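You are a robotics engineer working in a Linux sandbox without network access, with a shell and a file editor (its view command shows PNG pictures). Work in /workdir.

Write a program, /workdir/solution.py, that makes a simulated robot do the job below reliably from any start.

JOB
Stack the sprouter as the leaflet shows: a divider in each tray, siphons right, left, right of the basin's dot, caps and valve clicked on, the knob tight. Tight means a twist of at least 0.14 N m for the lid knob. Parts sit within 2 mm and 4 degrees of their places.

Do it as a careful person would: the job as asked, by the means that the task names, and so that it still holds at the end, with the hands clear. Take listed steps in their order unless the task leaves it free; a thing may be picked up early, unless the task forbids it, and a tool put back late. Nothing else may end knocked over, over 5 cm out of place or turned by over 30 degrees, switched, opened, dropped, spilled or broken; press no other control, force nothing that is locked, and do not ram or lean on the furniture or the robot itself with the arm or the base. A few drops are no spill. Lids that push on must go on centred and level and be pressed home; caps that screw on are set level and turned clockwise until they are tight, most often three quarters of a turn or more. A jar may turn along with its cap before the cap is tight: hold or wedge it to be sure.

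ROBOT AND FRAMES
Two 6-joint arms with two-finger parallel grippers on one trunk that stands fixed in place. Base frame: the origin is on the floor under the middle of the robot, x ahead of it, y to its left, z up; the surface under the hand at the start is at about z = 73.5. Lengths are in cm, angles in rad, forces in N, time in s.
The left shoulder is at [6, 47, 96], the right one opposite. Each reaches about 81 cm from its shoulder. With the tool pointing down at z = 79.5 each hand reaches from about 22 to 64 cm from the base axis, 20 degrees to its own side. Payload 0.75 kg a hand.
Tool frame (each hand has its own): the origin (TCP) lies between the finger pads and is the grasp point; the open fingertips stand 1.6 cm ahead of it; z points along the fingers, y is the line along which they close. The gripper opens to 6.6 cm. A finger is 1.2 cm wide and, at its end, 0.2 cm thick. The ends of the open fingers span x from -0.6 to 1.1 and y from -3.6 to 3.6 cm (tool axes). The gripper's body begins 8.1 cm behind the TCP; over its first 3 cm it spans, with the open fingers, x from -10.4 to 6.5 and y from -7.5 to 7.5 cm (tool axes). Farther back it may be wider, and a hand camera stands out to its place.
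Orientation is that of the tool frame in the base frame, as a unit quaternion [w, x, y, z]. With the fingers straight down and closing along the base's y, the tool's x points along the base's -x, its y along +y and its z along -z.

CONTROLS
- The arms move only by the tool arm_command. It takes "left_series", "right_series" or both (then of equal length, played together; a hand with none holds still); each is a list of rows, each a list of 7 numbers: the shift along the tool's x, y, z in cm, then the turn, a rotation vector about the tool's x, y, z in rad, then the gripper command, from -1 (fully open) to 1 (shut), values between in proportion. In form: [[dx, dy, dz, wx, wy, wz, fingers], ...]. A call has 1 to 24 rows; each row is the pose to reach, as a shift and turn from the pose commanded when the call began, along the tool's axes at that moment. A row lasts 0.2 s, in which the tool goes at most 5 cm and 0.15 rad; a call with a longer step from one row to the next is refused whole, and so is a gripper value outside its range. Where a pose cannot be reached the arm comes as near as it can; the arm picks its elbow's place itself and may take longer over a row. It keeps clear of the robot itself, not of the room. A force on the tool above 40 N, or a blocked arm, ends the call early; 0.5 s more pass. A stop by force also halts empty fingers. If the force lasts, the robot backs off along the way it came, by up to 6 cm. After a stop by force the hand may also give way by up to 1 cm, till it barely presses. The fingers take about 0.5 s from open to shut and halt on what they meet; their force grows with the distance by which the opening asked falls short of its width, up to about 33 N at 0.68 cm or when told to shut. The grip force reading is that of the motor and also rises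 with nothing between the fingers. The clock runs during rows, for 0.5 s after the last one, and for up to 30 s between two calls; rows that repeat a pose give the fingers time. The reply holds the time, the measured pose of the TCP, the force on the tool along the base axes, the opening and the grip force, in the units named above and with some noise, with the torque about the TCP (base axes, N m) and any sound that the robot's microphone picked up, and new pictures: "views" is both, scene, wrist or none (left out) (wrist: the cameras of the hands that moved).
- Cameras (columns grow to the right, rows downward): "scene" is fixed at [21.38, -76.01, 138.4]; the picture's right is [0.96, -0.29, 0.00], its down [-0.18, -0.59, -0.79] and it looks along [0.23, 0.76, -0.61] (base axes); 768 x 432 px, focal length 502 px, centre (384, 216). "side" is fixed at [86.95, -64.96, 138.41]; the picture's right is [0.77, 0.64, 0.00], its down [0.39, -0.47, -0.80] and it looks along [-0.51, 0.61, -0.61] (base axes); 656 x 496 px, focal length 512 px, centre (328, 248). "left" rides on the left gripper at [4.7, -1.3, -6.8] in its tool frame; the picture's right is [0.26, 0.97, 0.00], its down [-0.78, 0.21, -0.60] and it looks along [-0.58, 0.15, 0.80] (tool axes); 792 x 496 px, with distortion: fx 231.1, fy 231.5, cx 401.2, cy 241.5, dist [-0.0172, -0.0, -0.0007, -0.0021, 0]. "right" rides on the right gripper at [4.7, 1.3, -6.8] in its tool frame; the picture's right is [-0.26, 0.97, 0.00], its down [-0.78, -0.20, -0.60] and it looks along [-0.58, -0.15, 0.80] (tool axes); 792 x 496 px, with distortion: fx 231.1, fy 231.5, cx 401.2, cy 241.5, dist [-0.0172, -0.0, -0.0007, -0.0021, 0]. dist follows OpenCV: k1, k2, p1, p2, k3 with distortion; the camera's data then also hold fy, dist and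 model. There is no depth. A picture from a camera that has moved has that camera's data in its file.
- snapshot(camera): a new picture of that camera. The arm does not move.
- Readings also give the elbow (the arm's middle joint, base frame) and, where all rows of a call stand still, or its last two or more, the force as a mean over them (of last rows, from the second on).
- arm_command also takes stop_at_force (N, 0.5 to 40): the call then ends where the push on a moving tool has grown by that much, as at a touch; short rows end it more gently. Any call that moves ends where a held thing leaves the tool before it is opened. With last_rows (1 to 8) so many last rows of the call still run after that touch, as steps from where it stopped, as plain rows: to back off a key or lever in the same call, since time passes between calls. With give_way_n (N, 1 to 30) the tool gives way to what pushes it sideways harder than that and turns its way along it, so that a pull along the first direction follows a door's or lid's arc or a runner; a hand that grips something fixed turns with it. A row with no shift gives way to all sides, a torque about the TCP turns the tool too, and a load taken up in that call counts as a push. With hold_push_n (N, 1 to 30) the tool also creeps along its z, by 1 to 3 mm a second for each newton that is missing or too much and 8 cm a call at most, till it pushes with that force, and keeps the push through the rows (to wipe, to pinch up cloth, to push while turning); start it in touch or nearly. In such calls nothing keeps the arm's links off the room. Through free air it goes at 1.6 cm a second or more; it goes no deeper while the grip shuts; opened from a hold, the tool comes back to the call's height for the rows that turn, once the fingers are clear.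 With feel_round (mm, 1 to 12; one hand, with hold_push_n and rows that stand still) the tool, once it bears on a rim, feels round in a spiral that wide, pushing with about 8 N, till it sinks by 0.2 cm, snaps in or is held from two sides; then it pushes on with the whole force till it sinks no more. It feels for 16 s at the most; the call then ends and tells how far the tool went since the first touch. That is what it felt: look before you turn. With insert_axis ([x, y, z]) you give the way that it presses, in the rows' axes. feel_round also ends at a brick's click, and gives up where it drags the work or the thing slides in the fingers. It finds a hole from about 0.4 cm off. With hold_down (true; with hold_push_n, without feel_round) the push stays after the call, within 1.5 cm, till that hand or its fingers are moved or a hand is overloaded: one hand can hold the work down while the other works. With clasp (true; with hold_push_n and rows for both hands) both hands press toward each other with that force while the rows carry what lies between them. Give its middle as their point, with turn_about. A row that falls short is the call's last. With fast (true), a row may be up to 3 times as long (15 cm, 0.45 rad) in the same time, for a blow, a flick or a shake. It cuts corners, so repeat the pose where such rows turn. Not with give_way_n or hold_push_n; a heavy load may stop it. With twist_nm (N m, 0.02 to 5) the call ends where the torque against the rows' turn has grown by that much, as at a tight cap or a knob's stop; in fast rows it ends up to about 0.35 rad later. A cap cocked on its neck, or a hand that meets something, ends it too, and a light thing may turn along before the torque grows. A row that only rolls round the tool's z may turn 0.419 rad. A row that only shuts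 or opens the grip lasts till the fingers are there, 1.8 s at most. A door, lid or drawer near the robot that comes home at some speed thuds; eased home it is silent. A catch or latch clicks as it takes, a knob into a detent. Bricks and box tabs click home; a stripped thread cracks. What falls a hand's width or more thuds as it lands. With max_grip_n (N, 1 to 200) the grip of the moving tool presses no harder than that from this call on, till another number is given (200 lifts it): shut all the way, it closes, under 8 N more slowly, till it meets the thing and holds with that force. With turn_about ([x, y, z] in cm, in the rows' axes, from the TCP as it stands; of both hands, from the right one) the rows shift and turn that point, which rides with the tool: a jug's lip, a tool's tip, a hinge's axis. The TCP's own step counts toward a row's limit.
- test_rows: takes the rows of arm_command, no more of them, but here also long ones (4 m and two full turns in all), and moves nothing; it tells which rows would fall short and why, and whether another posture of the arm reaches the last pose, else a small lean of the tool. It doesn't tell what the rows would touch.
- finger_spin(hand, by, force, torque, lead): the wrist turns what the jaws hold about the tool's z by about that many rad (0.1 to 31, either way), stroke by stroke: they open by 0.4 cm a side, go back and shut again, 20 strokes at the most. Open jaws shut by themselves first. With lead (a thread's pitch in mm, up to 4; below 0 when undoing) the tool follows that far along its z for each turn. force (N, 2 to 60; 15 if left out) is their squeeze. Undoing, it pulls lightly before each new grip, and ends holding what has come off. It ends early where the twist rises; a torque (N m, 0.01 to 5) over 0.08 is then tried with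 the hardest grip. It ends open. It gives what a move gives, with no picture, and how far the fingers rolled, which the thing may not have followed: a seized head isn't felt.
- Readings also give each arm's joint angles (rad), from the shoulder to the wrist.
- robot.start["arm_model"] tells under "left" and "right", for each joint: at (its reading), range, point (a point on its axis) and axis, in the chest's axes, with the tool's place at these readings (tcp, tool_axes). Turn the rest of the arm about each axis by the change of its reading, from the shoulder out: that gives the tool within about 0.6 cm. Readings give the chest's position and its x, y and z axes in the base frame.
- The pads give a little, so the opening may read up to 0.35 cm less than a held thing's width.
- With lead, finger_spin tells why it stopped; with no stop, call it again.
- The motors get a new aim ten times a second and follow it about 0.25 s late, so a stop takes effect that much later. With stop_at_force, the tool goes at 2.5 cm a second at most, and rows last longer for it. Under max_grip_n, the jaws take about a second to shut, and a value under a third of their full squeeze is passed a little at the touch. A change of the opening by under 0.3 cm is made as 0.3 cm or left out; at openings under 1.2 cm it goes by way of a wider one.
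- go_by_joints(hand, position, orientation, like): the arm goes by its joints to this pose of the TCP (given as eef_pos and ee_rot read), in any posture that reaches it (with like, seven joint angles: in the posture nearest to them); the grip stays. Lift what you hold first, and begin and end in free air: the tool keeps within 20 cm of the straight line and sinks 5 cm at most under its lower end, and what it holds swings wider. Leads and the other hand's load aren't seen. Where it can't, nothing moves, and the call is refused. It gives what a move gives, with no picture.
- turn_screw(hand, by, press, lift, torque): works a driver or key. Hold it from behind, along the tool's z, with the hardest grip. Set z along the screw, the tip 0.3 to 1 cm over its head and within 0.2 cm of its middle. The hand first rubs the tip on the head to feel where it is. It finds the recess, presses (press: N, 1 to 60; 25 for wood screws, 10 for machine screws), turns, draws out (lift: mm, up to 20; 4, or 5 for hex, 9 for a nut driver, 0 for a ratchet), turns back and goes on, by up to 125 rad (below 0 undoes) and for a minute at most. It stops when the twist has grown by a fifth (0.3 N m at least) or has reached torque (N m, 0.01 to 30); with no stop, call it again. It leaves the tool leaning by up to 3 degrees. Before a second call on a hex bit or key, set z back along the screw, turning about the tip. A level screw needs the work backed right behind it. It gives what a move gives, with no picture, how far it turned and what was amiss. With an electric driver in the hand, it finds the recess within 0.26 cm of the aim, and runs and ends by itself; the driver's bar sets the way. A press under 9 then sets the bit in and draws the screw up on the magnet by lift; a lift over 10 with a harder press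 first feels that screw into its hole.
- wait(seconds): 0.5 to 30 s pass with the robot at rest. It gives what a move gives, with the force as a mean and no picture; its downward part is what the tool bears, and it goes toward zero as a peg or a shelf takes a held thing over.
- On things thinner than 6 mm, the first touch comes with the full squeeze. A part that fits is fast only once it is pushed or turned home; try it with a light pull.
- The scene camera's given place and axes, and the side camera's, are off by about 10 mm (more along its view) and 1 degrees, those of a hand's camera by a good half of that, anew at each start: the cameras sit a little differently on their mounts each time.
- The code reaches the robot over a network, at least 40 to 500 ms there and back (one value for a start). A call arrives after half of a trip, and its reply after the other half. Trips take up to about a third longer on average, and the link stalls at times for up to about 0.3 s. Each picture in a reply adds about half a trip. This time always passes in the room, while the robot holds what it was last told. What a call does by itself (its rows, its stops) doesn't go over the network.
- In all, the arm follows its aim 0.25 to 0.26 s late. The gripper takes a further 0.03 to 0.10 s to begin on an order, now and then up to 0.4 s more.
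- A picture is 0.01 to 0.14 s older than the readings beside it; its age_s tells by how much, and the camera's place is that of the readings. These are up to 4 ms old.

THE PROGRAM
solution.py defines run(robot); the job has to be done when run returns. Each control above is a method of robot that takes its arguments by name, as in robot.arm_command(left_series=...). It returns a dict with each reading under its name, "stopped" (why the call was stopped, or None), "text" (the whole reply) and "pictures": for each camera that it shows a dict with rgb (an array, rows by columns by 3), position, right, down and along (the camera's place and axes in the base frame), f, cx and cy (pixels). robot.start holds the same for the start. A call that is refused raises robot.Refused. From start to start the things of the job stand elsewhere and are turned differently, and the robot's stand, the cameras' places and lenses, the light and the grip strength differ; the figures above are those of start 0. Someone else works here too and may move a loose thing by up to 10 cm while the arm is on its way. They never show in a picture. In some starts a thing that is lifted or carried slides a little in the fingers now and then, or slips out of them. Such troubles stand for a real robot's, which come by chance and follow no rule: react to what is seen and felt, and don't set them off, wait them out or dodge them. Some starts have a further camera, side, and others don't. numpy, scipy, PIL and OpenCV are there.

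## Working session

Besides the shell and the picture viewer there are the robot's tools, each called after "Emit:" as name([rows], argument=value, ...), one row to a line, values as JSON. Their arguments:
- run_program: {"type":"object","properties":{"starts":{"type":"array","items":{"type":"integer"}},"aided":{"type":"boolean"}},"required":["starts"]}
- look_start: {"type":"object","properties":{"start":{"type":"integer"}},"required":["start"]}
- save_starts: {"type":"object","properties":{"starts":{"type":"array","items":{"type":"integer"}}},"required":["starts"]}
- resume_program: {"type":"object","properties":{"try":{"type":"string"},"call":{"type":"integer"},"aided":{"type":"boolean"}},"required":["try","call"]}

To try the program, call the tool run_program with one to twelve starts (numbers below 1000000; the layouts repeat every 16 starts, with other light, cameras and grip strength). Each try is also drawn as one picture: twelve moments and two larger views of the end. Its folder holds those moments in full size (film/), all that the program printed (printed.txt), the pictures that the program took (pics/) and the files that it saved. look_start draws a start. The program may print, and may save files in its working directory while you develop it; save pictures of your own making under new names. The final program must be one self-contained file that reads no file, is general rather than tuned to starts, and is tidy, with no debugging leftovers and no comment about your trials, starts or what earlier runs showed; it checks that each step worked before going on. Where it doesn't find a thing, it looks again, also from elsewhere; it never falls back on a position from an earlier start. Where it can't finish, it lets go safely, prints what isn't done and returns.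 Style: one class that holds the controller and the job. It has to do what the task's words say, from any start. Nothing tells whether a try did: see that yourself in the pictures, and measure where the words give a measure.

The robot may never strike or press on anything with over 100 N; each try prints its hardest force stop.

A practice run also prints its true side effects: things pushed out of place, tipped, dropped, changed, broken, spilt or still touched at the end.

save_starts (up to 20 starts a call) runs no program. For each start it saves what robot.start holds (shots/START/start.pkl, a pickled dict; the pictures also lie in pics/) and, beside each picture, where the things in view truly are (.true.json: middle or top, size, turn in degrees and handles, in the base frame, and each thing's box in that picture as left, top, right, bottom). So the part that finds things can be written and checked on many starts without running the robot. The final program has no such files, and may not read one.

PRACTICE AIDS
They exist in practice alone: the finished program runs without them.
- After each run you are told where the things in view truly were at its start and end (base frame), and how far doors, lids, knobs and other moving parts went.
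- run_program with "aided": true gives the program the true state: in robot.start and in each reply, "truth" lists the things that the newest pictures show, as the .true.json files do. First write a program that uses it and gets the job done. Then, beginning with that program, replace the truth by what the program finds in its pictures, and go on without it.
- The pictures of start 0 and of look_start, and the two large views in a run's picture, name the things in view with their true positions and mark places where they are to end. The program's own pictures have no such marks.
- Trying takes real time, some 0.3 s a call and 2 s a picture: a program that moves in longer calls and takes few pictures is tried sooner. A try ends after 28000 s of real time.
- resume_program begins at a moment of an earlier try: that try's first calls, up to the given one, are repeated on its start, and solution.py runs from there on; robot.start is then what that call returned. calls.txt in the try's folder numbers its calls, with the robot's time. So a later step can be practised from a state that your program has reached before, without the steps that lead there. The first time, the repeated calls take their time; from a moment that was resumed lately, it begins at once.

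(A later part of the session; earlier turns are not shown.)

```bash
cd /workdir; cat src/c_see.py src/f_plan.py
```

```text
class Mishap(Exception):
    """A step did not go as planned."""


class Sprouter:
    def __init__(self, robot):
        self.robot = robot
        self.random = np.random.default_rng(0)
        self.mount = {hand: usual_mount(hand) for hand in HANDS}
        self.errors = {hand: np.zeros(24) for hand in HANDS}
        self.gains = {hand: np.ones(3) for hand in HANDS}
        self.grip = {hand: -1. for hand in HANDS}
        self.extra_lag = {hand: np.zeros((2, 6)) for hand in HANDS}
        self.held = {hand: None for hand in HANDS}
        self.read, self.aim, self.latest, self.adrift = {}, {}, {}, set()
        self.parts, self.stack, self.lost = [], [], []
        self.heard, self.tight = '', False
        self.table = 73.5
        self.top = np.ones(PLAN.shape[:2], np.float32)
        self.ground, self.foreign = 0 * self.top, 0 * self.top
        self.note(robot.start)

    # ---- Pictures ----

    def true_pose(self, hand, read, errors=None, joints=None, torques=None):
        """Where the tool really is when it is read at a pose: stand, joint offsets, sag and hand."""
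        stand, offsets, sag, wrist = (self.errors[hand] if errors is None else errors).reshape(4, 6)
        joints = joints_for(hand, read) if joints is None else joints
        torques = weight_torques(hand, joints) if torques is None else torques
        pose = tool_pose(hand, joints + offsets + sag * torques) @ pose_of(wrist)
        return frame(SHOULDER[hand]) @ pose_of(stand) @ frame(-SHOULDER[hand]) @ pose

    def make_view(self, hand, picture, read, opening):
        lens = (picture['f'], picture.get('fy', picture['f']), picture['cx'], picture['cy'],
                *picture.get('dist', [0] * 5))
        view = Record(hand=hand, rgb=picture['rgb'], lens=lens, read=read, opening=opening, load=self.load(hand),
                      sighting=None)
        self.place_view(view)
        self.latest[hand] = view
        return view

    def load(self, hand):
        """The corners of what a hand holds, in the tool frame."""
        part = self.held[hand]
        return part and carried(part.in_hand, corners(part.kind))

    def place_view(self, view):
        """Sets a view's camera pose, and the mask of what the fingers leave clear."""
        view.tool = self.true_pose(view.hand, view.read)
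        view.camera = view.tool @ self.mount[view.hand]
        view.layers = {}
        view.clear = np.zeros(view.rgb.shape[:2], np.uint8)
        view.clear[2:-2, 2:-2] = 1
        sections = [block(s[1:3], np.add(s[3:], view.opening / 2), s[:1]) for s in FINGER]
        for side in (1, -1):
            for near, far in zip(sections, sections[1:]):
                self.cover(view, carried(view.tool, np.vstack([near, far]) * [1, side, 1]))
        if view.load is not None:
            self.cover(view, carried(view.tool, view.load))

    @staticmethod
    def cover(view, points, margin=3):
        """Marks the outline of these points as hiding what lies behind."""
        places = pixels(view.lens, carried(inv(view.camera), points))
        hull = cv2.convexHull(places.round().astype(np.int32))
        cv2.fillConvexPoly(view.clear, hull, 0)
        cv2.polylines(view.clear, [hull], True, 0, 2 * margin)

    def layer(self, view, colour, mask=False):
        if (colour, mask) not in view.layers:
            image = cv2.GaussianBlur(view.rgb.astype(np.float32), (0, 0), .9 if mask else .6)
            planes = [plane * np.float32(gain) for plane, gain in zip(cv2.split(image), self.gains[view.hand])]
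            view.layers[colour, mask] = (HAS_COLOUR if mask else STRENGTH)[colour](*planes).astype(np.float32)
        return view.layers[colour, mask]

    def balance(self, hand, views):
        """Sets a camera's colour gains from the brightest white that it sees."""
        colours = np.vstack([cv2.blur(view.rgb, (3, 3))[view.clear > 0][::5] for view in views])
        colours = colours[colours.max(1) < 250]
        self.gains[hand] = 220 / np.median(colours[colours.min(1) >= np.percentile(colours.min(1), 95)], axis=0)

    # ---- Fitting edges ----

    def probes(self, view, colour, points, directions, signs, pivot, span):
        """Looks across edges (camera frame; outside lies to their left) for steps in a colour.

        Gives the steps' heights at half pixels, and how far each edge shifts with a step of the pivot.
        """
        places = pixels(view.lens, points)
        along = unit(pixels(view.lens, points + .01 * directions) - places)
        outward = np.c_[along[:, 1], -along[:, 0]]
        line = places[:, None] + outward[:, None] * np.arange(-span - 1.5, span + 1.6, .5)[:, None]
        values = sampled(self.layer(view, colour), line) * signs[:, None]
        light = sampled(self.layer(view, 'light'), line)
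        clear = sampled(view.clear, line, cv2.BORDER_CONSTANT)
        broad = np.maximum(values[:, :-6] - values[:, 6:], 0)
        if not signs.any():
            colours = sampled(view.rgb, line).astype(np.float32)
            broad = norm(colours[:, :-6] - colours[:, 6:], axis=2) / 1.7
        sharp = np.maximum(values[:, 2:-4] - values[:, 4:-2], 0) + abs(light[:, 2:-4] - light[:, 4:-2])
        steps = np.sqrt(broad * sharp) * clear[:, :-6] * clear[:, 6:]
        pull = np.c_[outward, -(outward * points[:, :2]).sum(1) / points[:, 2]] * view.lens[0] / points[:, 2:]
        pull = pull @ pivot[:3, :3]
        shifts = np.c_[pull, np.cross(carried(inv(pivot), points), pull)]
        seen = (clear[:, 2 * span + 3] > 0) & (points[:, 2] > 1.5)
        return steps[seen], shifts[seen]

    def best_step(self, steps, shifts, spread):
        """Searches the range of spread for the step that puts the most edges on steps in colour."""
        middle = steps.shape[1] // 2
        merit = np.pad(steps ** 2 / (steps ** 2 + 150) * (1 + steps / 150), ((0, 0), (1, 1))).astype(np.float32)
        starts = np.arange(len(steps)) * merit.shape[1]
        mean, root = np.zeros(6), np.diag(spread)
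        for _ in range(5):
            blur = max(1., .6 * np.median(norm(shifts @ root, axis=1)))
            table = cv2.GaussianBlur(merit, (6 * int(blur) + 1, 1), blur, borderType=cv2.BORDER_CONSTANT) * blur
            tries = mean + self.random.normal(size=(1200, 6)) @ root.T
            index = np.clip((2 * tries @ shifts.T + middle + 1.5).astype(int), 0, merit.shape[1] - 1)
            scores = table.ravel()[index + starts].mean(1) * np.exp(-.01 * ((tries / spread) ** 2).sum(1))
            best = tries[np.argsort(-scores)[:30]]
            mean, root = best.mean(0), np.linalg.cholesky(1.3 * np.cov(best.T) + np.diag((.02 * spread) ** 2))
        return mean

    @staticmethod
    def settle_step(steps, shifts, spread, moved):
        """Least squares on the nearest steps in colour. Gives the step, its covariance and each edge's merit."""
        middle, rows = steps.shape[1] // 2, np.arange(len(steps))
        offsets = (np.arange(steps.shape[1]) - middle) / 2
        peaks = np.zeros_like(steps)
        peaks[:, 1:-1] = steps[:, 1:-1] * ((steps[:, 1:-1] >= steps[:, :-2]) & (steps[:, 1:-1] > steps[:, 2:]))
        index = np.clip((peaks / (1 + (offsets / 2) ** 2)).argmax(1), 1, steps.shape[1] - 2)
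        before, height, after = steps[rows, index - 1], peaks[rows, index], steps[rows, index + 1]
        misses = offsets[index] + np.clip((after - before) / (4 * (2 * height - before - after) + 1e-6), -.3, .3)
        strength = height ** 2 / (height ** 2 + 100)
        step = np.zeros(6)
        for scale in (1.5, 1, .6, .5, .5):
            merit = strength / (1 + ((misses - shifts @ step) / scale) ** 2)
            weights = merit * min(1, 40 / len(steps)) / .3 ** 2
            information = shifts.T @ (shifts * weights[:, None]) + np.diag(spread ** -2.)
            step = np.linalg.solve(information, shifts.T @ (weights * misses) - moved / spread ** 2)
        return step, inv(information), merit

    def align(self, pose, views, colour, edges_in, spread, axes=None, search=True):
        """Moves a pose, within spread along the axes, till its edges lie on those in the pictures."""
        spread, moved = np.array(spread, float), np.zeros(6)
        axes = np.eye(3) if axes is None else axes
        found = Record(pose=pose, support=0., seen=0., covariance=np.diag(spread ** 2), merit=0.)
        for scope in (1, .3, 0, 0, 0) if search else (0, 0, 0):
            pivot = frame(pose[:3, 3], axes)
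            near = min(norm(view.camera[:3, 3] - pose[:3, 3]) for view in views)
            span = int(np.clip(scope * 3 * views[0].lens[0] * (spread[:3].max() + 4 * spread[3:].max()) / near, 4, 60))
            edges = [edges_in(view, inv(view.camera) @ pose) for view in views]
            probes = [self.probes(view, colour, *edge, inv(view.camera) @ pivot, span)
                      for view, edge in zip(views, edges)]
            steps, shifts = (np.vstack(column) for column in zip(*probes))
            if len(steps) < 8:
                return found
            if scope:
                thin = slice(None, None, 1 + len(steps) // 250)
                step = self.best_step(steps[thin], shifts[thin], spread * scope)
            else:
                step, covariance, merit = self.settle_step(steps, shifts, spread, moved)
            pose, moved = pivot @ pose_of(step) @ inv(pivot) @ pose, moved + step
        return Record(pose=pose, support=merit.mean(), merit=merit.sum(), covariance=covariance,
                      seen=len(steps) / len(edges[0][0]))

    def fit(self, kind, pose, views, spread, own_edges=None, **options):
        """Fits a part's edges to the views; flat edges show from the part's top only."""
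        shape = KINDS[kind]
        count = 80 if shape.size[1] > 5 else 40

        def edges_in(_, relative):
            edges = [(points, sign) for points, sign in own_edges or shape.edges
                     if np.ptp(points[:, 2]) or points[0, 2] < inv(relative)[2, 3]]
            loops = [outline(carried(relative, points), count) for points, _ in edges]
            signs = np.repeat([sign for _, sign in edges], count)
            return (*(np.vstack(column) for column in zip(*loops)), signs)

        return self.align(pose, views, shape.colour, edges_in, spread, **options)

    def find_mount(self, hand, views):
        """Finds the camera's place on the hand from the edges of the open fingers."""
        blend = np.percentile([view.rgb for view in views], 75, axis=0, method='nearest')
        view = Record(hand=hand, rgb=blend, lens=views[0].lens, camera=np.eye(4), layers={},
                      clear=np.ones(blend.shape[:2], np.uint8))
        points, directions, outward = [], [], []
        for side in (1, -1):
            for start, end, away in np.array(FINGER_EDGES) * [1, side, 1]:
                along = np.linspace(.05, .95, 8 + int(6 * norm(end - start)))[:, None]
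                points.append(start + along * (end - start) + [0, side * views[0].opening / 2, 0])
                directions.append(unit(end - start) + 0 * along)
                outward.append(away + 0 * along)
        points, directions, outward = np.vstack(points), np.vstack(directions), np.vstack(outward)

        def edges_in(_, relative):
            places, along, away = carried(relative, points), directions @ relative[:3, :3].T, outward @ relative[:3, :3].T
            return places, along * np.sign((np.cross(away, along) * places).sum(1))[:, None], np.ones(len(places))

        spread = [.35, .35, .8, .007, .007, .007]
        fits = [self.align(frame((0, 0, depth)) @ inv(usual_mount(hand)), [view], 'black', edges_in, spread)
                for depth in (-1, 0, 1)]
        best = max(fits, key=lambda found: found.merit)
        self.mount[hand] = inv(best.pose)
        return best.support

    # ---- Measuring ----

    def look(self, hand, pose):
        self.travel(hand, pose, look=True)
        return self.view(hand)

    def blank(self, hand):
        """A view that tells what the fingers and their load will leave clear."""
        blank = Record(**vars(self.latest[hand]))
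        blank.opening, blank.load = FULL_OPENING * (1 - self.grip[hand]) / 2, self.load(hand)
        if self.held[hand]:
            blank.opening = self.opening(hand)
        self.place_view(blank)
        return blank

    def seen_share(self, blank, pose, points):
        """How much of the outline of these points the camera would see with the tool at a pose."""
        points = outline(carried(inv(pose @ self.mount[blank.hand]), points), 24)[0]
        return (sampled(blank.clear, pixels(blank.lens, points), cv2.BORDER_CONSTANT) * (points[:, 2] > 2)).mean()

    def viewpoints(self, hand, part, near):
        """Two tool poses close to near that show much of a part, from different sides."""
        steps = np.arange(-3, 4) * (5 if KINDS[part.kind].size[1] > 5 else 2.5)
        blank, points, options = self.blank(hand), carried(part.pose, KINDS[part.kind].edges[0][0]), []
        tips = [(np.eye(4), 1)]
        if self.held[hand] and self.held[hand].kind in TIERS:
            tips += [(spun(angle, axis), .6) for angle in (.35, -.35) for axis in (0, 1)]
        for shift, (tip, ease) in product(block(steps, steps, [4, 7, 10, 14]), tips):
            pose = frame(shift) @ near @ tip
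            ray = (pose @ self.mount[hand])[:3, 3] - part.pose[:3, 3]
            worth = ease * self.seen_share(blank, pose, points) ** 3 * unit(ray)[2] / (norm(ray) + 5) / (norm(shift) + 25)
            options.append((worth, unit(ray), pose))
        chosen = []
        for _, ray, pose in sorted(options, key=first, reverse=True):
            if (all(ray @ other < np.cos(22 * DEG) for _, other in chosen) and self.strain(hand, pose) < 9
                    and self.gap(hand, pose, blank.opening) > 2):
                chosen.append((pose, ray))
            if len(chosen) == 2:
                break
        return sorted((pose for pose, _ in chosen), key=lambda pose: -norm(pose[:3, 3] - near[:3, 3]))

    def peek(self, hand, points, cameras):
        """A list with one picture of the points, from the best of these places for the camera, or an empty one."""
        blank, joints, options = self.blank(hand), self.joints(hand), []
        for (rank, camera), yaw, lean in product(enumerate(cameras), np.arange(0, 360, 30) * DEG, (0, .35, .7)):
            pose = leaning((0, 0, 0), yaw, lean, heading(camera - SHOULDER[hand]))
            pose = frame(camera - (pose @ self.mount[hand])[:3, 3]) @ pose
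            strain = self.strain(hand, pose)
            if strain < 9:
                effort = abs(self.joints_at(hand, pose, False) - joints).sum()
                options.append((3 * rank + effort + strain - 60 * self.seen_share(blank, pose, points), pose))
        poses = (pose for _, pose in sorted(options, key=first) if self.gap(hand, pose, blank.opening) > 1.5)
        return [self.look(hand, pose) for pose in islice(poses, 1)]

    def refine(self, kind, pose, views, shift=.4, tilt=.03):
        """Fits a part near a pose; one that rests about level is set level."""
        found = self.rate(kind, pose, views, [shift, shift, shift / 2, tilt, tilt, shift / (3 if kind in ROUND else 8)])
        place, axis = found.pose[:3, 3], found.pose[:3, 2]
        if kind in ROUND and not .2 < abs(axis[2]) < .98:
            pose = along(place, unit(axis * [1, 1, 0]) if abs(axis[2]) < .5 else UP * np.sign(axis[2]))
        elif tilt_of(found.pose) < 1.2 * DEG or kind == 'divider' and abs(found.pose[2, 1]) < .02 and axis[2] > .98:
            pose = frame(place) @ spun(heading(found.pose[:3, 1]) - np.pi / 2)
        else:
            return found
        return self.rate(kind, pose, views, [.15, .15, .15, .001, .001, .03], search=False)

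    def orient(self, part, views):
        """Turns a part's frame so that it fits the basin's dot, a tray's post, or a round part's hole."""
        def contrast(pose, spot, around, facing):
            values = []
            for view in views:
                if unit(view.camera[:3, 3] - carried(pose, spot[0])) @ pose[:3, :3] @ facing > .35:
                    colour = 'light' if part.kind in ROUND else 'white'
                    inner, outer = (self.shown(view, colour, carried(pose, points)) for points in (spot, around))
                    if len(inner) == len(spot) and len(outer) > 1:
                        values.append(np.log((inner.mean() + 10) / (np.median(outer) + 10)))
            return values

        if part.kind in ROUND:
            end = -KINDS[part.kind].size[2] / 2
            spot, around = rings((.12, end))[::4], rings((.63 if part.kind == 'cap' else .78, end))[::4]
            poses = [along(part.pose[:3, 3], sign * part.pose[:3, 2]) for sign in (1, -1)]
            darkness = [contrast(pose, spot, around, -UP) for pose in poses]
            merits = [-np.mean(values) if values else HOLE for values in darkness]
        elif part.kind in ('basin', 'tray'):
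            poses = [part.pose @ spun(quarter * np.pi / 2) for quarter in range(4)]
            if part.kind == 'basin':
                spot = block([-.15, .15], [-6.3], [-.15, .15])
                merits = [max(contrast(pose, spot, block([-2, -1.5, 1.5, 2], [-6.3], [0]), [0, -1, 0]), default=0)
                          for pose in poses]
            else:
                spot = block([SIPHON], [0], [-.4, -.1, .2])
                merits = [-np.median(contrast(pose, spot, block([1, 3], [-2, 2], [-1]), UP) or 0) for pose in poses]
        else:
            return True
        part.pose = poses[np.argmax(merits)]
        self.last_merits = merits
        return max(merits) - sorted(merits)[-2] > .1

    # ---- Planning ----

    @staticmethod
    def grasps(kind, hand, leans):
        """The ways to hold a part: the tool's pose in the part's frame, the opening to come with, and a cost."""
        def hold(point, yaw, lean, depth):
            return frame(point) @ spun(yaw * DEG) @ spun(lean * DEG, 1) @ DOWN @ frame((-TIP, 0, depth - FINGER[0][0]))

        size = KINDS[kind].size
        if kind in BOXES:
            wall, flip = KINDS[kind].solids[0][0], 180 * (hand == 'left')
            return [Record(pose=spun(side * np.pi / 2) @ hold((offset, wall, size[2] / 2 - 1), flip, lean, .9),
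                           opening=2.8, cost=(lean / 20) ** 2 + abs(offset) / 3)
                    for side, offset, lean in product(range(4), (0, 2, -2), leans)
                    if kind != 'tray' or offset or side % 2]
        if kind == 'divider':
            return [Record(pose=hold((0, offset, .3), yaw, lean, .7), opening=1.6, cost=(lean / 20) ** 2 + abs(offset) / 2)
                    for yaw, offset, lean in product((90, 270), (0, 1.5, -1.5), leans)]
        if kind == 'lid':
            return [Record(pose=hold((0, 0, .1), yaw, lean, .6), opening=3.8, cost=(lean / 20) ** 2)
                    for yaw, lean in product(range(0, 360, 30), leans)]
        if 0 in leans:
            height = {'cap': .3, 'valve': .6, 'knob': .7}[kind]
            return [Record(pose=hold((0, 0, height), 0, lean, .6), opening=size[0] + 1.8, cost=(lean / 20) ** 2)
                    for lean in leans]
        return [Record(pose=hold((0, 0, 0), yaw, sign * lean, size[0] / 2 - .5), opening=size[0] + 1.8,
                       cost=((lean - leans[0]) / 20) ** 2)
                for (yaw, sign), lean in product(((0, 1), (180, -1)), leans)]

    def plan(self, part, goals, leans=LEANS, hands=HANDS):
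        """The easiest hand, grasp and goal with which the part can be both taken and set down, or None."""
        def easiest(poses):
            tools = [(pose @ grasp.pose, pose) for pose in poses]
            options = [(self.strain(hand, raised(tool, 4)), tool, pose) for tool, pose in tools if tool[2, 2] < -.55]
            for cost, tool, pose in sorted(options, key=first):
                if cost + self.strain(hand, tool) < np.inf and all(
                        self.gap(hand, raised(tool, height), grasp.opening, [part]) > .2 for height in (0, 2)):
                    return cost, pose
            return np.inf, None

        starts = turns(part.pose, 12) if part.kind in ROUND and abs(part.pose[2, 2]) > .7 else [part.pose]
        options = [(grasp.cost, hand, grasp) for hand in hands for grasp in self.grasps(part.kind, hand, leans)]
        best, least = None, np.inf
        for cost, hand, grasp in sorted(options, key=first):
            if cost < least:
                taking, start = easiest(starts)
                setting, goal = easiest(goals) if cost + taking / 2 < least else (np.inf, None)
                if cost + taking / 2 + setting < least:
                    best, least = Record(hand=hand, grasp=grasp, start=start, goal=goal), cost + taking / 2 + setting
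        return best
```

```bash
cd /workdir; cat src/d_find.py; cat exp/x.py exp/e11.py dev/harness.py fin/z_run.py dev/x.sh dev/build.sh
```

```text
    # ---- Finding things ----

    def plan_of(self, views, colour, height):
        """For each cell of the table's plan: the share of the views with the colour there, and how well it is seen."""
        votes, total = np.zeros((2, *PLAN.shape[:2]), np.float32)
        cells = np.dstack([PLAN, np.full(PLAN.shape[:2], height)]).astype(np.float32)
        for view in views:
            points = carried(inv(view.camera).astype(np.float32), cells)
            places = pixels(view.lens, points)
            steepness = np.maximum(view.camera[2, 3] - height, 0) / norm(points, axis=2)
            weight = sampled(view.clear, places, cv2.BORDER_CONSTANT) * (points[..., 2] > 3) * steepness ** 4
            votes += weight * sampled(self.layer(view, colour, True), places)
            total += weight
        return votes / (total + 1e-4), total / (total + .02)

    def map_ground(self, views):
        """Maps the table top and the boards on it."""
        def patches(mask, reach, area):
            count, labels = cv2.connectedComponents(cv2.dilate(mask, np.ones((reach, reach))))
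            cells = (cv2.findNonZero(mask * (labels == label)) for label in range(1, count))
            return [patch for patch in cells if len(patch) * CELL ** 2 > area]

        wood, board = (np.uint8(self.plan_of(views, colour, self.table + height)[0] > least)
                       for colour, height, least in (('wood', 0, .85), ('board', 1, .6)))
        self.top, self.ground = np.zeros((2, *wood.shape), np.float32)
        cv2.fillConvexPoly(self.top, cv2.convexHull(np.vstack(patches(cv2.erode(wood, np.ones((5, 5))), 1, 200))), 1)
        self.top = cv2.dilate(self.top, np.ones((5, 5)))
        for cells in patches(cv2.morphologyEx(board * np.uint8(self.top), cv2.MORPH_OPEN, np.ones((2, 2))), 19, 40):
            cv2.fillConvexPoly(self.ground, cv2.boxPoints(cv2.minAreaRect(cells)).round().astype(np.int32), 1)
        self.foreign = self.top * (wood == 0) * (self.ground == 0)

    def map_obstacles(self):
        """Raises the ground over what stands on the table and is no part."""
        for part in self.parts:
            self.foreign[norm(PLAN - part.pose[:2, 3], axis=2) < .75 * norm(KINDS[part.kind].size)] = 0
        self.foreign = cv2.morphologyEx(np.uint8(self.foreign), cv2.MORPH_OPEN, np.ones((7, 7)))
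        self.top *= cv2.dilate(self.foreign, np.ones((9, 9))) == 0
        self.ground += self.foreign * (1 + 2 * CELL * cv2.distanceTransform(self.foreign, cv2.DIST_L2, 3))

    def hints(self, kind, views, height, count):
        """Level poses at which the plan of the table looks most like a part of this kind."""
        shape = KINDS[kind]
        share, seen = self.plan_of(views, shape.colour, height)
        evidence = (2 * share - 1) * seen
        half, large = np.maximum(np.array(shape.size[:2]) / 2, .45), shape.size[1] > 5
        yaws = np.arange(0, 90 if half[0] == half[1] else 180, 8 if large else 180) * DEG
        offsets = np.arange(-24, 25) * CELL
        grid = block(offsets, offsets, [0]).reshape(49, 49, 3)
        scores = []
        for yaw in yaws:
            beyond = (abs(carried(spun(-yaw), grid)[..., :2]) - half).max(2)
            inner, outer = 1. * (beyond < 0), 1. * ((beyond > .3) & (beyond < 1.5))
            kernel = (inner / inner.sum() - outer / outer.sum()) / 2
            scores.append(cv2.filter2D(evidence, -1, kernel.astype(np.float32), borderType=cv2.BORDER_CONSTANT))
        best, turn = np.max(scores, axis=0), np.argmax(scores, axis=0)
        best *= cv2.dilate(self.top, np.ones((7, 7))) * (self.ground < 4)
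        poses = []
        while len(poses) < count and best.max() > .15:
            cell = np.unravel_index(best.argmax(), best.shape)
            poses.append(frame((*PLAN[cell], height)) @ spun(yaws[turn[cell]]))
            local = (PLAN - PLAN[cell]) @ poses[-1][:2, :2]
            best[(abs(local) < half + .8).all(2)] = 0
        return poses

    @staticmethod
    def views_on(place, views, count):
        """The views that show a place best."""
        def worth(view):
            point = carried(inv(view.camera), [place])
            clear = sampled(view.clear, pixels(view.lens, point), cv2.BORDER_CONSTANT)[0] * (point[0, 2] > 3)
            return (clear + .01) * (view.camera[2, 3] - place[2]) / norm(point) ** 2

        return sorted(views, key=worth, reverse=True)[:count]

    def shown(self, view, colour, points, mask=False):
        """A colour's values at the points that a view shows."""
        points = carried(inv(view.camera), points)
        places = pixels(view.lens, points)
        clear = (sampled(view.clear, places, cv2.BORDER_CONSTANT) > 0) & (points[:, 2] > 1.5)
        return sampled(self.layer(view, colour, mask), places)[clear]

    def rate(self, kind, pose, views, spread, **options):
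        """Fits a part, and scores the fit by its edges and its colour."""
        found = self.fit(kind, pose, views, spread, **options)
        body = block(*np.outer(KINDS[kind].size, [-.28, 0, .28])) * [1, 1, kind != 'lid'] - [0, 0, kind == 'lid']
        colour = np.hstack([self.shown(view, KINDS[kind].colour, carried(found.pose, body), True) for view in views])
        found.score = found.support * np.sqrt(colour.sum() / (len(colour) + 1)) * min(1, found.seen / .3)
        return found

    def examine(self, kind, hint, views, level=None):
        """The best fit near a hint, of the ways in which such a part can rest on the ground or at a level."""
        size, place = KINDS[kind].size, hint[:3, 3]
        floor = np.r_[place[:2], level or self.ground_under(place[None])[0]]
        views = self.views_on(place, views, 4)
        if kind not in ROUND:
            start = frame(floor + size[2] / 2 * UP, hint[:3, :3])
            tilts = (.01,) if kind == 'divider' else (.01, .1)
            fits = [self.rate(kind, start, views, [.7, .7, .15 + 3 * tilt, tilt, tilt, .08]) for tilt in tilts]
        else:
            starts = [along(floor + size[2] / 2 * UP, UP)] + [
                along(floor + size[0] / 2 * UP, spun(yaw * DEG)[:3, 0]) for yaw in range(0, 180, 45)]
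            fits = [self.rate(kind, start, views, [.5, .5, .3, .02, .02, .25]) for start in starts]
        best = max(fits, key=lambda found: found.score)
        return self.rate(kind, best.pose, views, [.2, .2, .2, .03, .03, .03])

    @staticmethod
    def overlaps(kind, pose, parts):
        """Whether, seen from above, a part at this pose would take the room of one of these."""
        inner = carried(pose, block(*np.outer(KINDS[kind].size, [-.3, 0, .3]))) * [1, 1, 0]
        return any(np.all(abs(carried(inv(part.pose), inner + part.pose[2, 3] * UP))
                          < np.array(KINDS[part.kind].size) / 2 + .1, axis=1).any() for part in parts)

    def find(self, kind, views, count, known, level=None):
        """Up to count parts of a kind that the views show, beside the known parts."""
        height = (level or self.table + .7) + (.7 if kind == 'lid' else KINDS[kind].size[2] / 2)
        hints = [hint for hint in self.hints(kind, views, height, count + 12) if not self.overlaps(kind, hint, known)]
        fits, parts = [self.examine(kind, hint, views, level) for hint in hints[:count + 4]], []
        for found in sorted(fits, key=lambda found: -found.score):
            if found.score > SURE and len(parts) < count and not self.overlaps(kind, found.pose, known + parts):
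                parts.append(Record(kind=kind, pose=found.pose, score=found.score, sought=False))
        self.last_fits = fits
        for view in views:
            view.layers = {}
        return parts

    def sight(self, view, pose, spread):
        """Measures the basin in one view alone, for the calibration."""
        found = self.fit('basin', pose, [view], spread)
        view.sighting = None
        if found.support > .55 and found.seen > .55:
            covariance = found.covariance + np.diag([.04] * 3 + [.002] * 3) ** 2
            joints = joints_for(view.hand, view.read)
            view.sighting = Record(relative=inv(view.camera) @ found.pose, support=found.support, joints=joints,
                                   torques=weight_torques(view.hand, joints),
                                   weights=np.linalg.cholesky(inv(covariance)).T)
        return view.sighting

    def adjust_arms(self, views, basin):
        """Finds the arms' errors with which all sightings show one level basin, and gives its pose."""
        usual = np.tile([.4, .4, .4, .008, .008, .008] + [.035] * 6 + [1e-5, .002, .004, .02, .015, .02]
                        + [.08, .08, .08, .003, .003, .003], 2)
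        sighted = [view for view in views if view.sighting]

        def basin_at(x):
            return frame(x[48:51]) @ basin @ spun(x[51])

        def misses(x):
            errors, pose, rows = dict(zip(HANDS, x[:48].reshape(2, 24))), basin_at(x), []
            for view in sighted:
                seen = view.sighting
                tool = self.true_pose(view.hand, view.read, errors[view.hand], seen.joints, seen.torques)
                shown = tool @ self.mount[view.hand] @ seen.relative
                miss = seen.weights @ np.r_[shown[:3, 3] - pose[:3, 3], turn_of(shown[:3, :3] @ pose[:3, :3].T)]
                rows.append(miss / (1 + miss @ miss / 12) ** .35)
            return np.r_[np.ravel(rows), x[:48] / usual]

        start = np.r_[self.errors['left'], self.errors['right'], np.zeros(4)]
        result = least_squares(misses, start, x_scale=np.r_[usual, 1, 1, 1, .05], max_nfev=15, ftol=1e-4)
        self.errors = dict(zip(HANDS, result.x[:48].reshape(2, 24)))
        for view in views:
            self.place_view(view)
        self.last_misses = norm(result.fun[:-48].reshape(-1, 6), axis=1)
        return basin_at(result.x)
MOVES=[]; DBG=open('dbg.txt','w')
class X(Sprouter):
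    def p(s,*a): print(getattr(s.robot,'n',0),*a,file=DBG,flush=True)
    def drive(s,h,*G,**k):
        q0=s.joints(h); a0=joints_for(h,s.aim[h])
        try: super().drive(h,*G,**k)
        finally: MOVES.append((s.robot.n,h,q0,a0,G[-1],joints_for(h,s.aim[h]),s.joints(h),0,six(s.pose(h),s.true_pose(h,None,joints=G[-1])),s.held[h] and s.held[h].kind))
    def view(s,h):
        v=super().view(h); v.n=s.robot.n; v.truth=s.reply.get('truth'); s.views.append(v); flush(s,12); return v
    def note(s,r):
        super().note(r)
        t=' | '.join(l for l in r['text'].split('\n') if l and not l.startswith(('left_','right_','chest','clock','left j','right j','stops so far'))) if hasattr(s,'views') else ''
        if t: s.p('  >',t.replace('; the commanded pose is now the measured one','').replace(' tool went since the first touch','')[:400])
        return r
    def refine(s,kind,pose,views,*a,**k):
        f=super().refine(kind,pose,views,*a,**k)
        for v in views: v.items=[(kind,f.pose)]
        d=six(f.pose,pose)
        if kind in ROUND: d=np.r_[d[:3],round(np.arccos(min(1,abs(f.pose[:3,2]@pose[:3,2])))/DEG,1)]
        s.p(f'  fit {kind}/{len(views)} {f.support:.2f} seen {f.seen:.1f}:',' '.join(f'{x:g}' for x in d+0.)); return f
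    def orient(s,part,views):
        a=part.pose; r=super().orient(part,views)
        if part.kind not in('tank','lid','divider') and (s.stack or len(views)<3): s.p('  orient',part.kind,r,np.round(getattr(s,'last_merits',0),2),'turned',round(norm(turn_of(a@inv(part.pose)))/DEG))
        return r
    def check_hold(s,h):
        part=s.held[h]; a=part.in_hand; super().check_hold(h); f=s.last_hold; del s.last_hold; s.views[-1].items=[(part.kind,f.pose)]
        s.p(f'  hold w {s.opening(h)} {f.support:.2f} seen {f.seen:.1f}:',f6(inv(s.views[-1].tool)@f.pose,a))
    def surround(s,part,plan):
        T=plan.start@plan.grasp.pose; s.p('GRAB',part.kind,plan.hand,part.pose[:3,3].round(1),'lean',round(np.arccos(-T[2,2])/DEG),'to',getattr(plan,'goal',plan.start)[:3,3].round(1)); super().surround(part,plan); s.p('  miss',f6(s.pose(plan.hand),T))
    def true_near(s,kind,pose):
        T=[t for t in s.views[-1].truth or [] if NAME.get(t['name'])==kind]
        return min(T,key=lambda t:norm(t['centre']-pose[:3,3])) if T else None
    def hover(s,h,base,rel):
        super().hover(h,base,rel); part=s.held[h]; P=s.pose(h)@part.in_hand; a,b=s.true_near(part.kind,P),s.true_near(base.kind,base.pose)
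        if a and b: s.p('  est-true',((P[:3,3]-base.pose[:3,3]-a['centre']+b['centre'])*10).round(1),'base',b['centre'],b['yaw'],b['tilt'])
    def enter(s,h,goal):
        part=s.held[h]; n=s.robot.n; s.p('  hover',f6(s.pose(h)@part.in_hand,goal)); r=super().enter(h,goal); s.p('  in',r,f6(s.pose(h)@part.in_hand,goal),'F',s.reply[h+'_force']); return r
    def push(s,h,F):
        a=s.pose(h); super().push(h,F); s.p('  push',F,f6(s.pose(h),a),'F',s.reply[h+'_force'])
    def check_seat(s,h,part,base,rel):
        s.last_off=None
        try: super().check_seat(h,part,base,rel)
        finally:
            a,b=s.true_near(part.kind,part.pose),s.true_near(base.kind,base.pose)
            if s.last_off is not None: s.p('  SEAT',part.kind,(abs(s.last_off[:,:2]).max(0)*10).round(1),(s.last_off[:,2].max()*10).round(1),*([(np.array(a['centre'])-b['centre']).round(1),a['yaw']-b['yaw'],a['tilt']] if a and b else []))
    def recognise(s,part,views):
        r=super().recognise(part,views); s.p('SEARCH',part.kind,r,part.pose[:3,3].round(1),part.pose[:3,2].round(2),[(t['centre'],t['tilt']) for t in views[-1].truth or [] if NAME.get(t['name'])==part.kind]); vars(s).pop('last_fits',0); return r
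    def roll(s,h,angle,*a,**k):
        super().roll(h,angle,*a,**k); r=s.reply; s.p('  roll',round(angle,2),'q5',s.joints(h)[5].round(2),'z',s.pose(h)[2,3].round(2),'F',r[h+'_force'][2],'M',r[h+'_moment'][2])
    def persist(s,step,*a):
        def logged(*a):
            try: return step(*a)
            except Exception as e: s.p('MISHAP',repr(e)); raise
            finally: logs(s)
        return super().persist(logged,*a)
def flush(S,keep):
    while len(S.views)>keep:
        with open('views.pkl','ab') as f: Pk(f).dump(slim(S.views.pop(0)))
def logs(S): dump((S.robot.log,S.mount,S.errors,S.gains),'log.pkl'); dump(MOVES,'moves.pkl')
def done(S): flush(S,0); logs(S)
def run(robot):
    S,res=resume(X,robot); S.views=[]
    try: job(S)
    except Exception:
        import traceback; S.p(traceback.format_exc()[-900:]); print('failed')
    finally: done(S)
def job(S):
    vars(S).setdefault('tight',False)
    if not S.parts:
        S.take_stock(*S.calibrate()); del S.last_fits; save(S,'stock'); S.p('table',S.table,len(S.parts),'lost',[p.kind for p in S.lost])
    try:
        if not S.stack:
            S.persist(S.slide_basin); save(S,'basin')
        for step in STEPS[len(S.stack)-1:]:
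            S.persist(S.lay_out); S.persist(S.add,*step); save(S,step[0]+str(len(S.stack)))
        S.persist(S.tighten); S.tight=True
    except Mishap as e: print('Stopped',e,S.left_to_do())
    S.withdraw(); S.p('END',S.tight,S.reply['clock'],'cpu',time.process_time())


import pickle, glob, time
np.set_printoptions(precision=2, suppress=True, linewidth=200)
NAME={'sprouter basin':'basin','seed tray':'tray','water tank':'tank','sprouter lid':'lid','tray divider':'divider','siphon cap':'cap','drip valve':'valve','lid knob':'knob'}
class Proxy:
    def __init__(s,r,n=0): s.r=r; s.n=n; s.start=r.start; s.Refused=r.Refused; s.log=[]
    def __getattr__(s,k):
        f=getattr(s.r,k)
        def g(**a):
            s.n+=1; o=f(**a); s.log.append((s.n,k,{x:y for x,y in a.items() if 'series' not in x},{x:y for x,y in o.items() if x not in('pictures','truth')})); return o
        return g
class Pk(pickle.Pickler):
    def reducer_override(s,o):
        import types
        return (types.SimpleNamespace,(),dict(vars(o))) if isinstance(o,Record) else NotImplemented
class Un(pickle.Unpickler):
    def find_class(s,m,n): return Record if n=='SimpleNamespace' else super().find_class(m,n)
def dump(o,f): Pk(open(f,'wb')).dump(o)
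def load(f): return Un(open(f,'rb')).load()
def slim(v):
    d=dict(vars(v)); d['layers']={}; d['clear']=None; d['rgb']=cv2.imencode('.png',v.rgb)[1] if v.rgb.ndim==3 else v.rgb; return Record(**d)
def fat(S,v):
    v=Record(**vars(v)); v.rgb=cv2.imdecode(v.rgb,1); S.place_view(v); return v
def save(S,name):
    d={k:v for k,v in vars(S).items() if k not in('robot','reply','latest','views')}
    d['latest']={h:slim(v) for h,v in S.latest.items()}
    key=f"{S.reply['clock']}_{S.reply['left_eef_pos'][0]}_{S.reply['right_eef_pos'][1]}"
    dump((S.robot.n,d),f'ck_{name}_{S.robot.n}_{key}.pkl')
def resume(cls,robot):
    st=robot.start
    S=cls(Proxy(robot))
    if st['clock']==0: return S,False
    fs=sorted(glob.glob(f"/workdir/runs/*/ck_*_{st['left_eef_pos'][0]}_{st['right_eef_pos'][1]}.pkl"))
    if not fs:
        def miss(f):
            c,a,b=map(float,f[:-4].split('_')[-3:]); return abs(c-st['clock'])*.05+abs(a-st['left_eef_pos'][0])+abs(b-st['right_eef_pos'][1])
        fs=[min(glob.glob('/workdir/runs/*/ck_*.pkl'),key=miss)]; print('nearest checkpoint',fs,st['clock'])
    S.robot.n,d=load(fs[-1]); vars(S).update(d); S.latest={h:fat(S,v) for h,v in S.latest.items()}
    return S,True
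def f6(a,b): return ' '.join(f'{x:g}' for x in six(a,b)+0.)
def six(a,b):
    return np.r_[(a[:3,3]-b[:3,3])*10,turn_of(a[:3,:3]@b[:3,:3].T)/DEG].round(1)


def run(robot):
    sprouter = Sprouter(robot)
    try:
        sprouter.work()
    except (Mishap, robot.Refused) as mishap:
        print(f'Stopped: {mishap}. Not done:', ', '.join(sprouter.left_to_do()))
    sprouter.withdraw()
#!/bin/sh
cd /workdir; cat exp/x.py exp/$1.py > /tmp/e.py; dev/build.sh /tmp/e.py
#!/bin/sh
cd /workdir; if [ -n "$1" ]; then cat src/*.py dev/harness.py $1 > solution.py; else cat src/*.py fin/z_run.py > solution.py; fi; python3 -m py_compile solution.py && wc -l solution.py
```

```bash
cd /workdir; cat runs/018_start9/dbg.txt | cut -c1-170 | head -120
```

```text
610   fit knob/2 0.41 seen 2.0: 0.4 0.1 -1.2 0
610 GRAB knob right [33.6 -0.  94.5] lean 0 to [33.6 -0.  94.4]
612   fit knob/1 0.48 seen 1.0: 0.4 0.2 1 0
617   miss -0.4 1.5 2.2 0.8 0.3 -0.1
619   push 10 0.3 0.1 -0.6 0.2 -0.1 0 F [-0.3, -1.0, 7.7]
620   roll 1.7 q5 -0.8 z 96.15 F 8.3 M 0.07
621   roll 1.7 q5 0.89 z 96.09 F 7.4 M 0.02
622   roll 1.21 q5 2.11 z 96.06 F 13.3 M 0.06
625   roll -4.61 q5 -2.5 z 95.62 F -4.2 M -0.01
628   push 10 0.3 0.3 -0.4 0 -0.1 0 F [2.3, 2.3, 11.2]
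629   roll 1.7 q5 -0.81 z 95.88 F 9.3 M 0.05
630   roll 1.7 q5 0.89 z 95.86 F 2.5 M 0.03
631   roll 1.21 q5 2.1 z 95.83 F 12.8 M 0.04
634   roll -4.6 q5 -2.5 z 95.89 F 1.6 M -0.02
637   push 10 0 0 -0.1 0.1 -0.1 0 F [-2.3, -4.1, 5.6]
638   roll 1.7 q5 -0.81 z 95.93 F 10.5 M 0.03
639   roll 1.7 q5 0.89 z 95.89 F 7.9 M 0.01
640   roll 1.21 q5 2.1 z 95.87 F 12.0 M 0.07
643   roll -4.6 q5 -2.5 z 95.76 F 1.8 M 0.02
646   push 10 0 0.4 -0.5 0.1 0 0.1 F [1.3, 2.9, 10.1]
647   roll 1.7 q5 -0.81 z 95.53 F 8.2 M 0.01
648   roll 1.7 q5 0.89 z 95.52 F 8.0 M 0.04
649   roll 1.21 q5 2.11 z 95.48 F 10.5 M 0.04
652   roll -4.61 q5 -2.5 z 95.76 F 0.8 M 0.0
655   push 10 -0.2 -0.3 -4.4 -0.5 0.1 0 F [-5.6, -7.8, 0.1]
656   roll 1.7 q5 -0.8 z 95.52 F 1.6 M 0.04
657   roll 1.7 q5 0.9 z 95.48 F 9.2 M 0.08
658   roll 1.2 q5 2.1 z 95.45 F 10.2 M 0.05
661   roll -4.6 q5 -2.5 z 95.53 F -0.6 M 0.0
664   push 10 0 0 -0.6 0.1 -0.1 0 F [-0.9, -1.7, 6.6]
665   roll 1.7 q5 -0.81 z 96.2 F 11.9 M 0.09
666   > stopped in row 5 (right hand): the torque grew by the amount asked
666   roll 1.7 q5 -0.47 z 96.21 F 1.5 M -0.13
667   roll 0.03 q5 -0.47 z 96.26 F 0.1 M 0.0
668   > stopped in row 3 (right hand): the torque grew by the amount asked
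668   roll 1.7 q5 -0.38 z 96.23 F 0.8 M -0.04
669   roll 0.03 q5 -0.37 z 96.43 F -0.3 M 0.03
670   > stopped in row 3 (right hand): the torque grew by the amount asked
670   roll 1.7 q5 -0.28 z 96.19 F 4.9 M -0.08
671   roll 0.03 q5 -0.28 z 96.48 F -2.1 M 0.01
672   > stopped in row 2 (right hand): the torque grew by the amount asked
672   roll 1.7 q5 -0.26 z 96.44 F 1.5 M -0.03
673   roll 0.03 q5 -0.24 z 96.73 F -4.1 M 0.01
674   > stopped in row 3 (right hand): the torque grew by the amount asked
674   roll 1.7 q5 -0.22 z 96.52 F 1.1 M 0.01
675   roll 0.03 q5 -0.19 z 96.54 F -2.7 M 0.02
676   > stopped in row 3 (right hand): the torque grew by the amount asked
676   roll 1.7 q5 -0.15 z 96.51 F 0.9 M 0.0
677   roll 0.03 q5 -0.14 z 96.56 F -2.7 M 0.11
678   > stopped in row 3 (right hand): the torque grew by the amount asked
678   roll 1.7 q5 -0.11 z 96.59 F 1.3 M 0.01
679   roll 0.03 q5 -0.09 z 96.59 F -1.5 M 0.04
680   > stopped in row 3 (right hand): the torque grew by the amount asked
680   roll 1.7 q5 -0.08 z 96.51 F 1.4 M -0.02
681   roll 0.03 q5 -0.05 z 96.71 F 2.2 M 0.05
682   > stopped in row 3 (right hand): the torque grew by the amount asked
682   roll 1.7 q5 0.02 z 96.64 F 1.0 M 0.0
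683   roll 0.03 q5 0.04 z 96.72 F -3.6 M 0.02
684   roll 1.7 q5 1.74 z 96.77 F -0.3 M 0.0
685   roll 0.36 q5 2.09 z 96.71 F 2.3 M 0.02
688   roll -4.58 q5 -2.49 z 97.17 F -1.1 M -0.02
691   push 10 0.2 0.2 0 0 -0.1 0.2 F [5.1, 8.9, 8.2]
692   roll 1.7 q5 -0.82 z 96.8 F 1.1 M 0.0
693   > stopped in row 13 (right hand): the torque grew by the amount asked
693   roll 1.7 q5 0.21 z 96.69 F 5.2 M -0.06
694   roll 0.03 q5 0.22 z 96.7 F -0.6 M 0.0
695   roll 1.7 q5 1.92 z 96.83 F 0.2 M 0.02
696   roll 0.18 q5 2.1 z 96.81 F -0.8 M 0.0
699   roll -4.59 q5 -2.5 z 97.7 F 1.5 M 0.0
702   push 10 0.3 0.3 0.2 0 0 0.2 F [0.5, 0.5, 1.0]
703   roll 1.7 q5 -0.81 z 97.17 F -4.3 M 0.02
704   roll 1.7 q5 0.88 z 97.26 F 6.4 M 0.1
705   roll 1.22 q5 2.09 z 97.13 F -0.5 M 0.11
708   roll -4.59 q5 -2.5 z 97.59 F -2.7 M 0.03
711   push 10 -0.6 -1 1.8 -0.1 0.1 0.2 F [-5.9, -10.4, -3.6]
712   roll 1.7 q5 -0.81 z 96.78 F -4.1 M 0.0
713   roll 1.7 q5 0.89 z 96.83 F 1.9 M 0.02
714   roll 1.21 q5 2.09 z 96.78 F 4.4 M 0.11
717   roll -4.58 q5 -2.49 z 97.49 F -2.8 M -0.02
718 MISHAP Mishap('the knob does not get tight')
723   fit knob/2 0.43 seen 2.0: -2.6 -0.7 -1.3 0
723 GRAB knob right [33.4 -0.1 94.3] lean 0 to [33.4 -0.1 94.3]
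725   fit knob/1 0.49 seen 1.0: 0.2 0.1 0.7 0
728   miss 0.1 -0.3 2.3 -0.1 0.2 -0.1
730   push 10 -0.1 0.1 -0.2 -0.1 0.1 0 F [-0.6, -1.0, 5.9]
731   > stopped in row 2 (right hand): the torque grew by the amount asked
731   roll 1.7 q5 -2.49 z 96.14 F 0.0 M -0.04
732   roll 0.03 q5 -2.48 z 96.12 F 0.7 M 0.02
733   > stopped in row 3 (right hand): the torque grew by the amount asked
733   roll 1.7 q5 -2.39 z 96.22 F 3.4 M -0.05
734   roll 0.03 q5 -2.38 z 96.22 F 0.2 M 0.01
735   > stopped in row 3 (right hand): the torque grew by the amount asked
735   roll 1.7 q5 -2.34 z 96.25 F -0.2 M 0.01
736   roll 0.03 q5 -2.32 z 96.25 F 1.7 M 0.06
737   > stopped in row 3 (right hand): the torque grew by the amount asked
737   roll 1.7 q5 -2.27 z 96.31 F 2.0 M 0.04
738   roll 0.03 q5 -2.26 z 96.33 F -2.3 M 0.04
739   > stopped in row 3 (right hand): the torque grew by the amount asked
739   roll 1.7 q5 -2.15 z 96.36 F 3.6 M -0.01
740   roll 0.03 q5 -2.13 z 96.37 F -2.5 M -0.01
741   > stopped in row 3 (right hand): the torque grew by the amount asked
741   roll 1.7 q5 -1.96 z 96.37 F 6.3 M -0.09
742   roll 0.03 q5 -1.95 z 96.41 F -2.9 M 0.03
743   > stopped in row 5 (right hand): the torque grew by the amount asked
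743   roll 1.7 q5 -1.73 z 96.39 F 4.3 M -0.01
744   roll 0.03 q5 -1.73 z 96.39 F 3.0 M 0.1
745   roll 1.7 q5 -0.02 z 96.52 F -3.5 M 0.0
746   roll 1.7 q5 1.69 z 96.32 F 0.8 M 0.03
747   roll 0.41 q5 2.1 z 96.31 F -1.2 M 0.04
750   roll -4.59 q5 -2.5 z 97.04 F -4.8 M -0.02
753   push 10 0.1 0.2 -0.4 0.1 -0.1 0.1 F [-1.7, -3.4, 1.6]
754   roll 1.7 q5 -0.82 z 96.5 F -0.8 M 0.03
755   roll 1.7 q5 0.88 z 96.61 F 1.7 M -0.01
756   roll 1.22 q5 2.09 z 96.49 F 7.9 M 0.07
759   roll -4.58 q5 -2.5 z 97.15 F 0.6 M -0.03
761 MISHAP Mishap('the knob is not between the fingers')
766   fit knob/2 0.07 seen 2.0: -3.4 -7.8 0.6 0
766 MISHAP Mishap('the knob is not where it was')
773   fit knob/3 0.10 seen 3.0: 10 -6.5 -2.5 0
773 SEARCH knob True [36.3  3.2 94.7] [-0.03 -0.06  1.  ] [([36.8, 3.5, 94.6], 0)]
```

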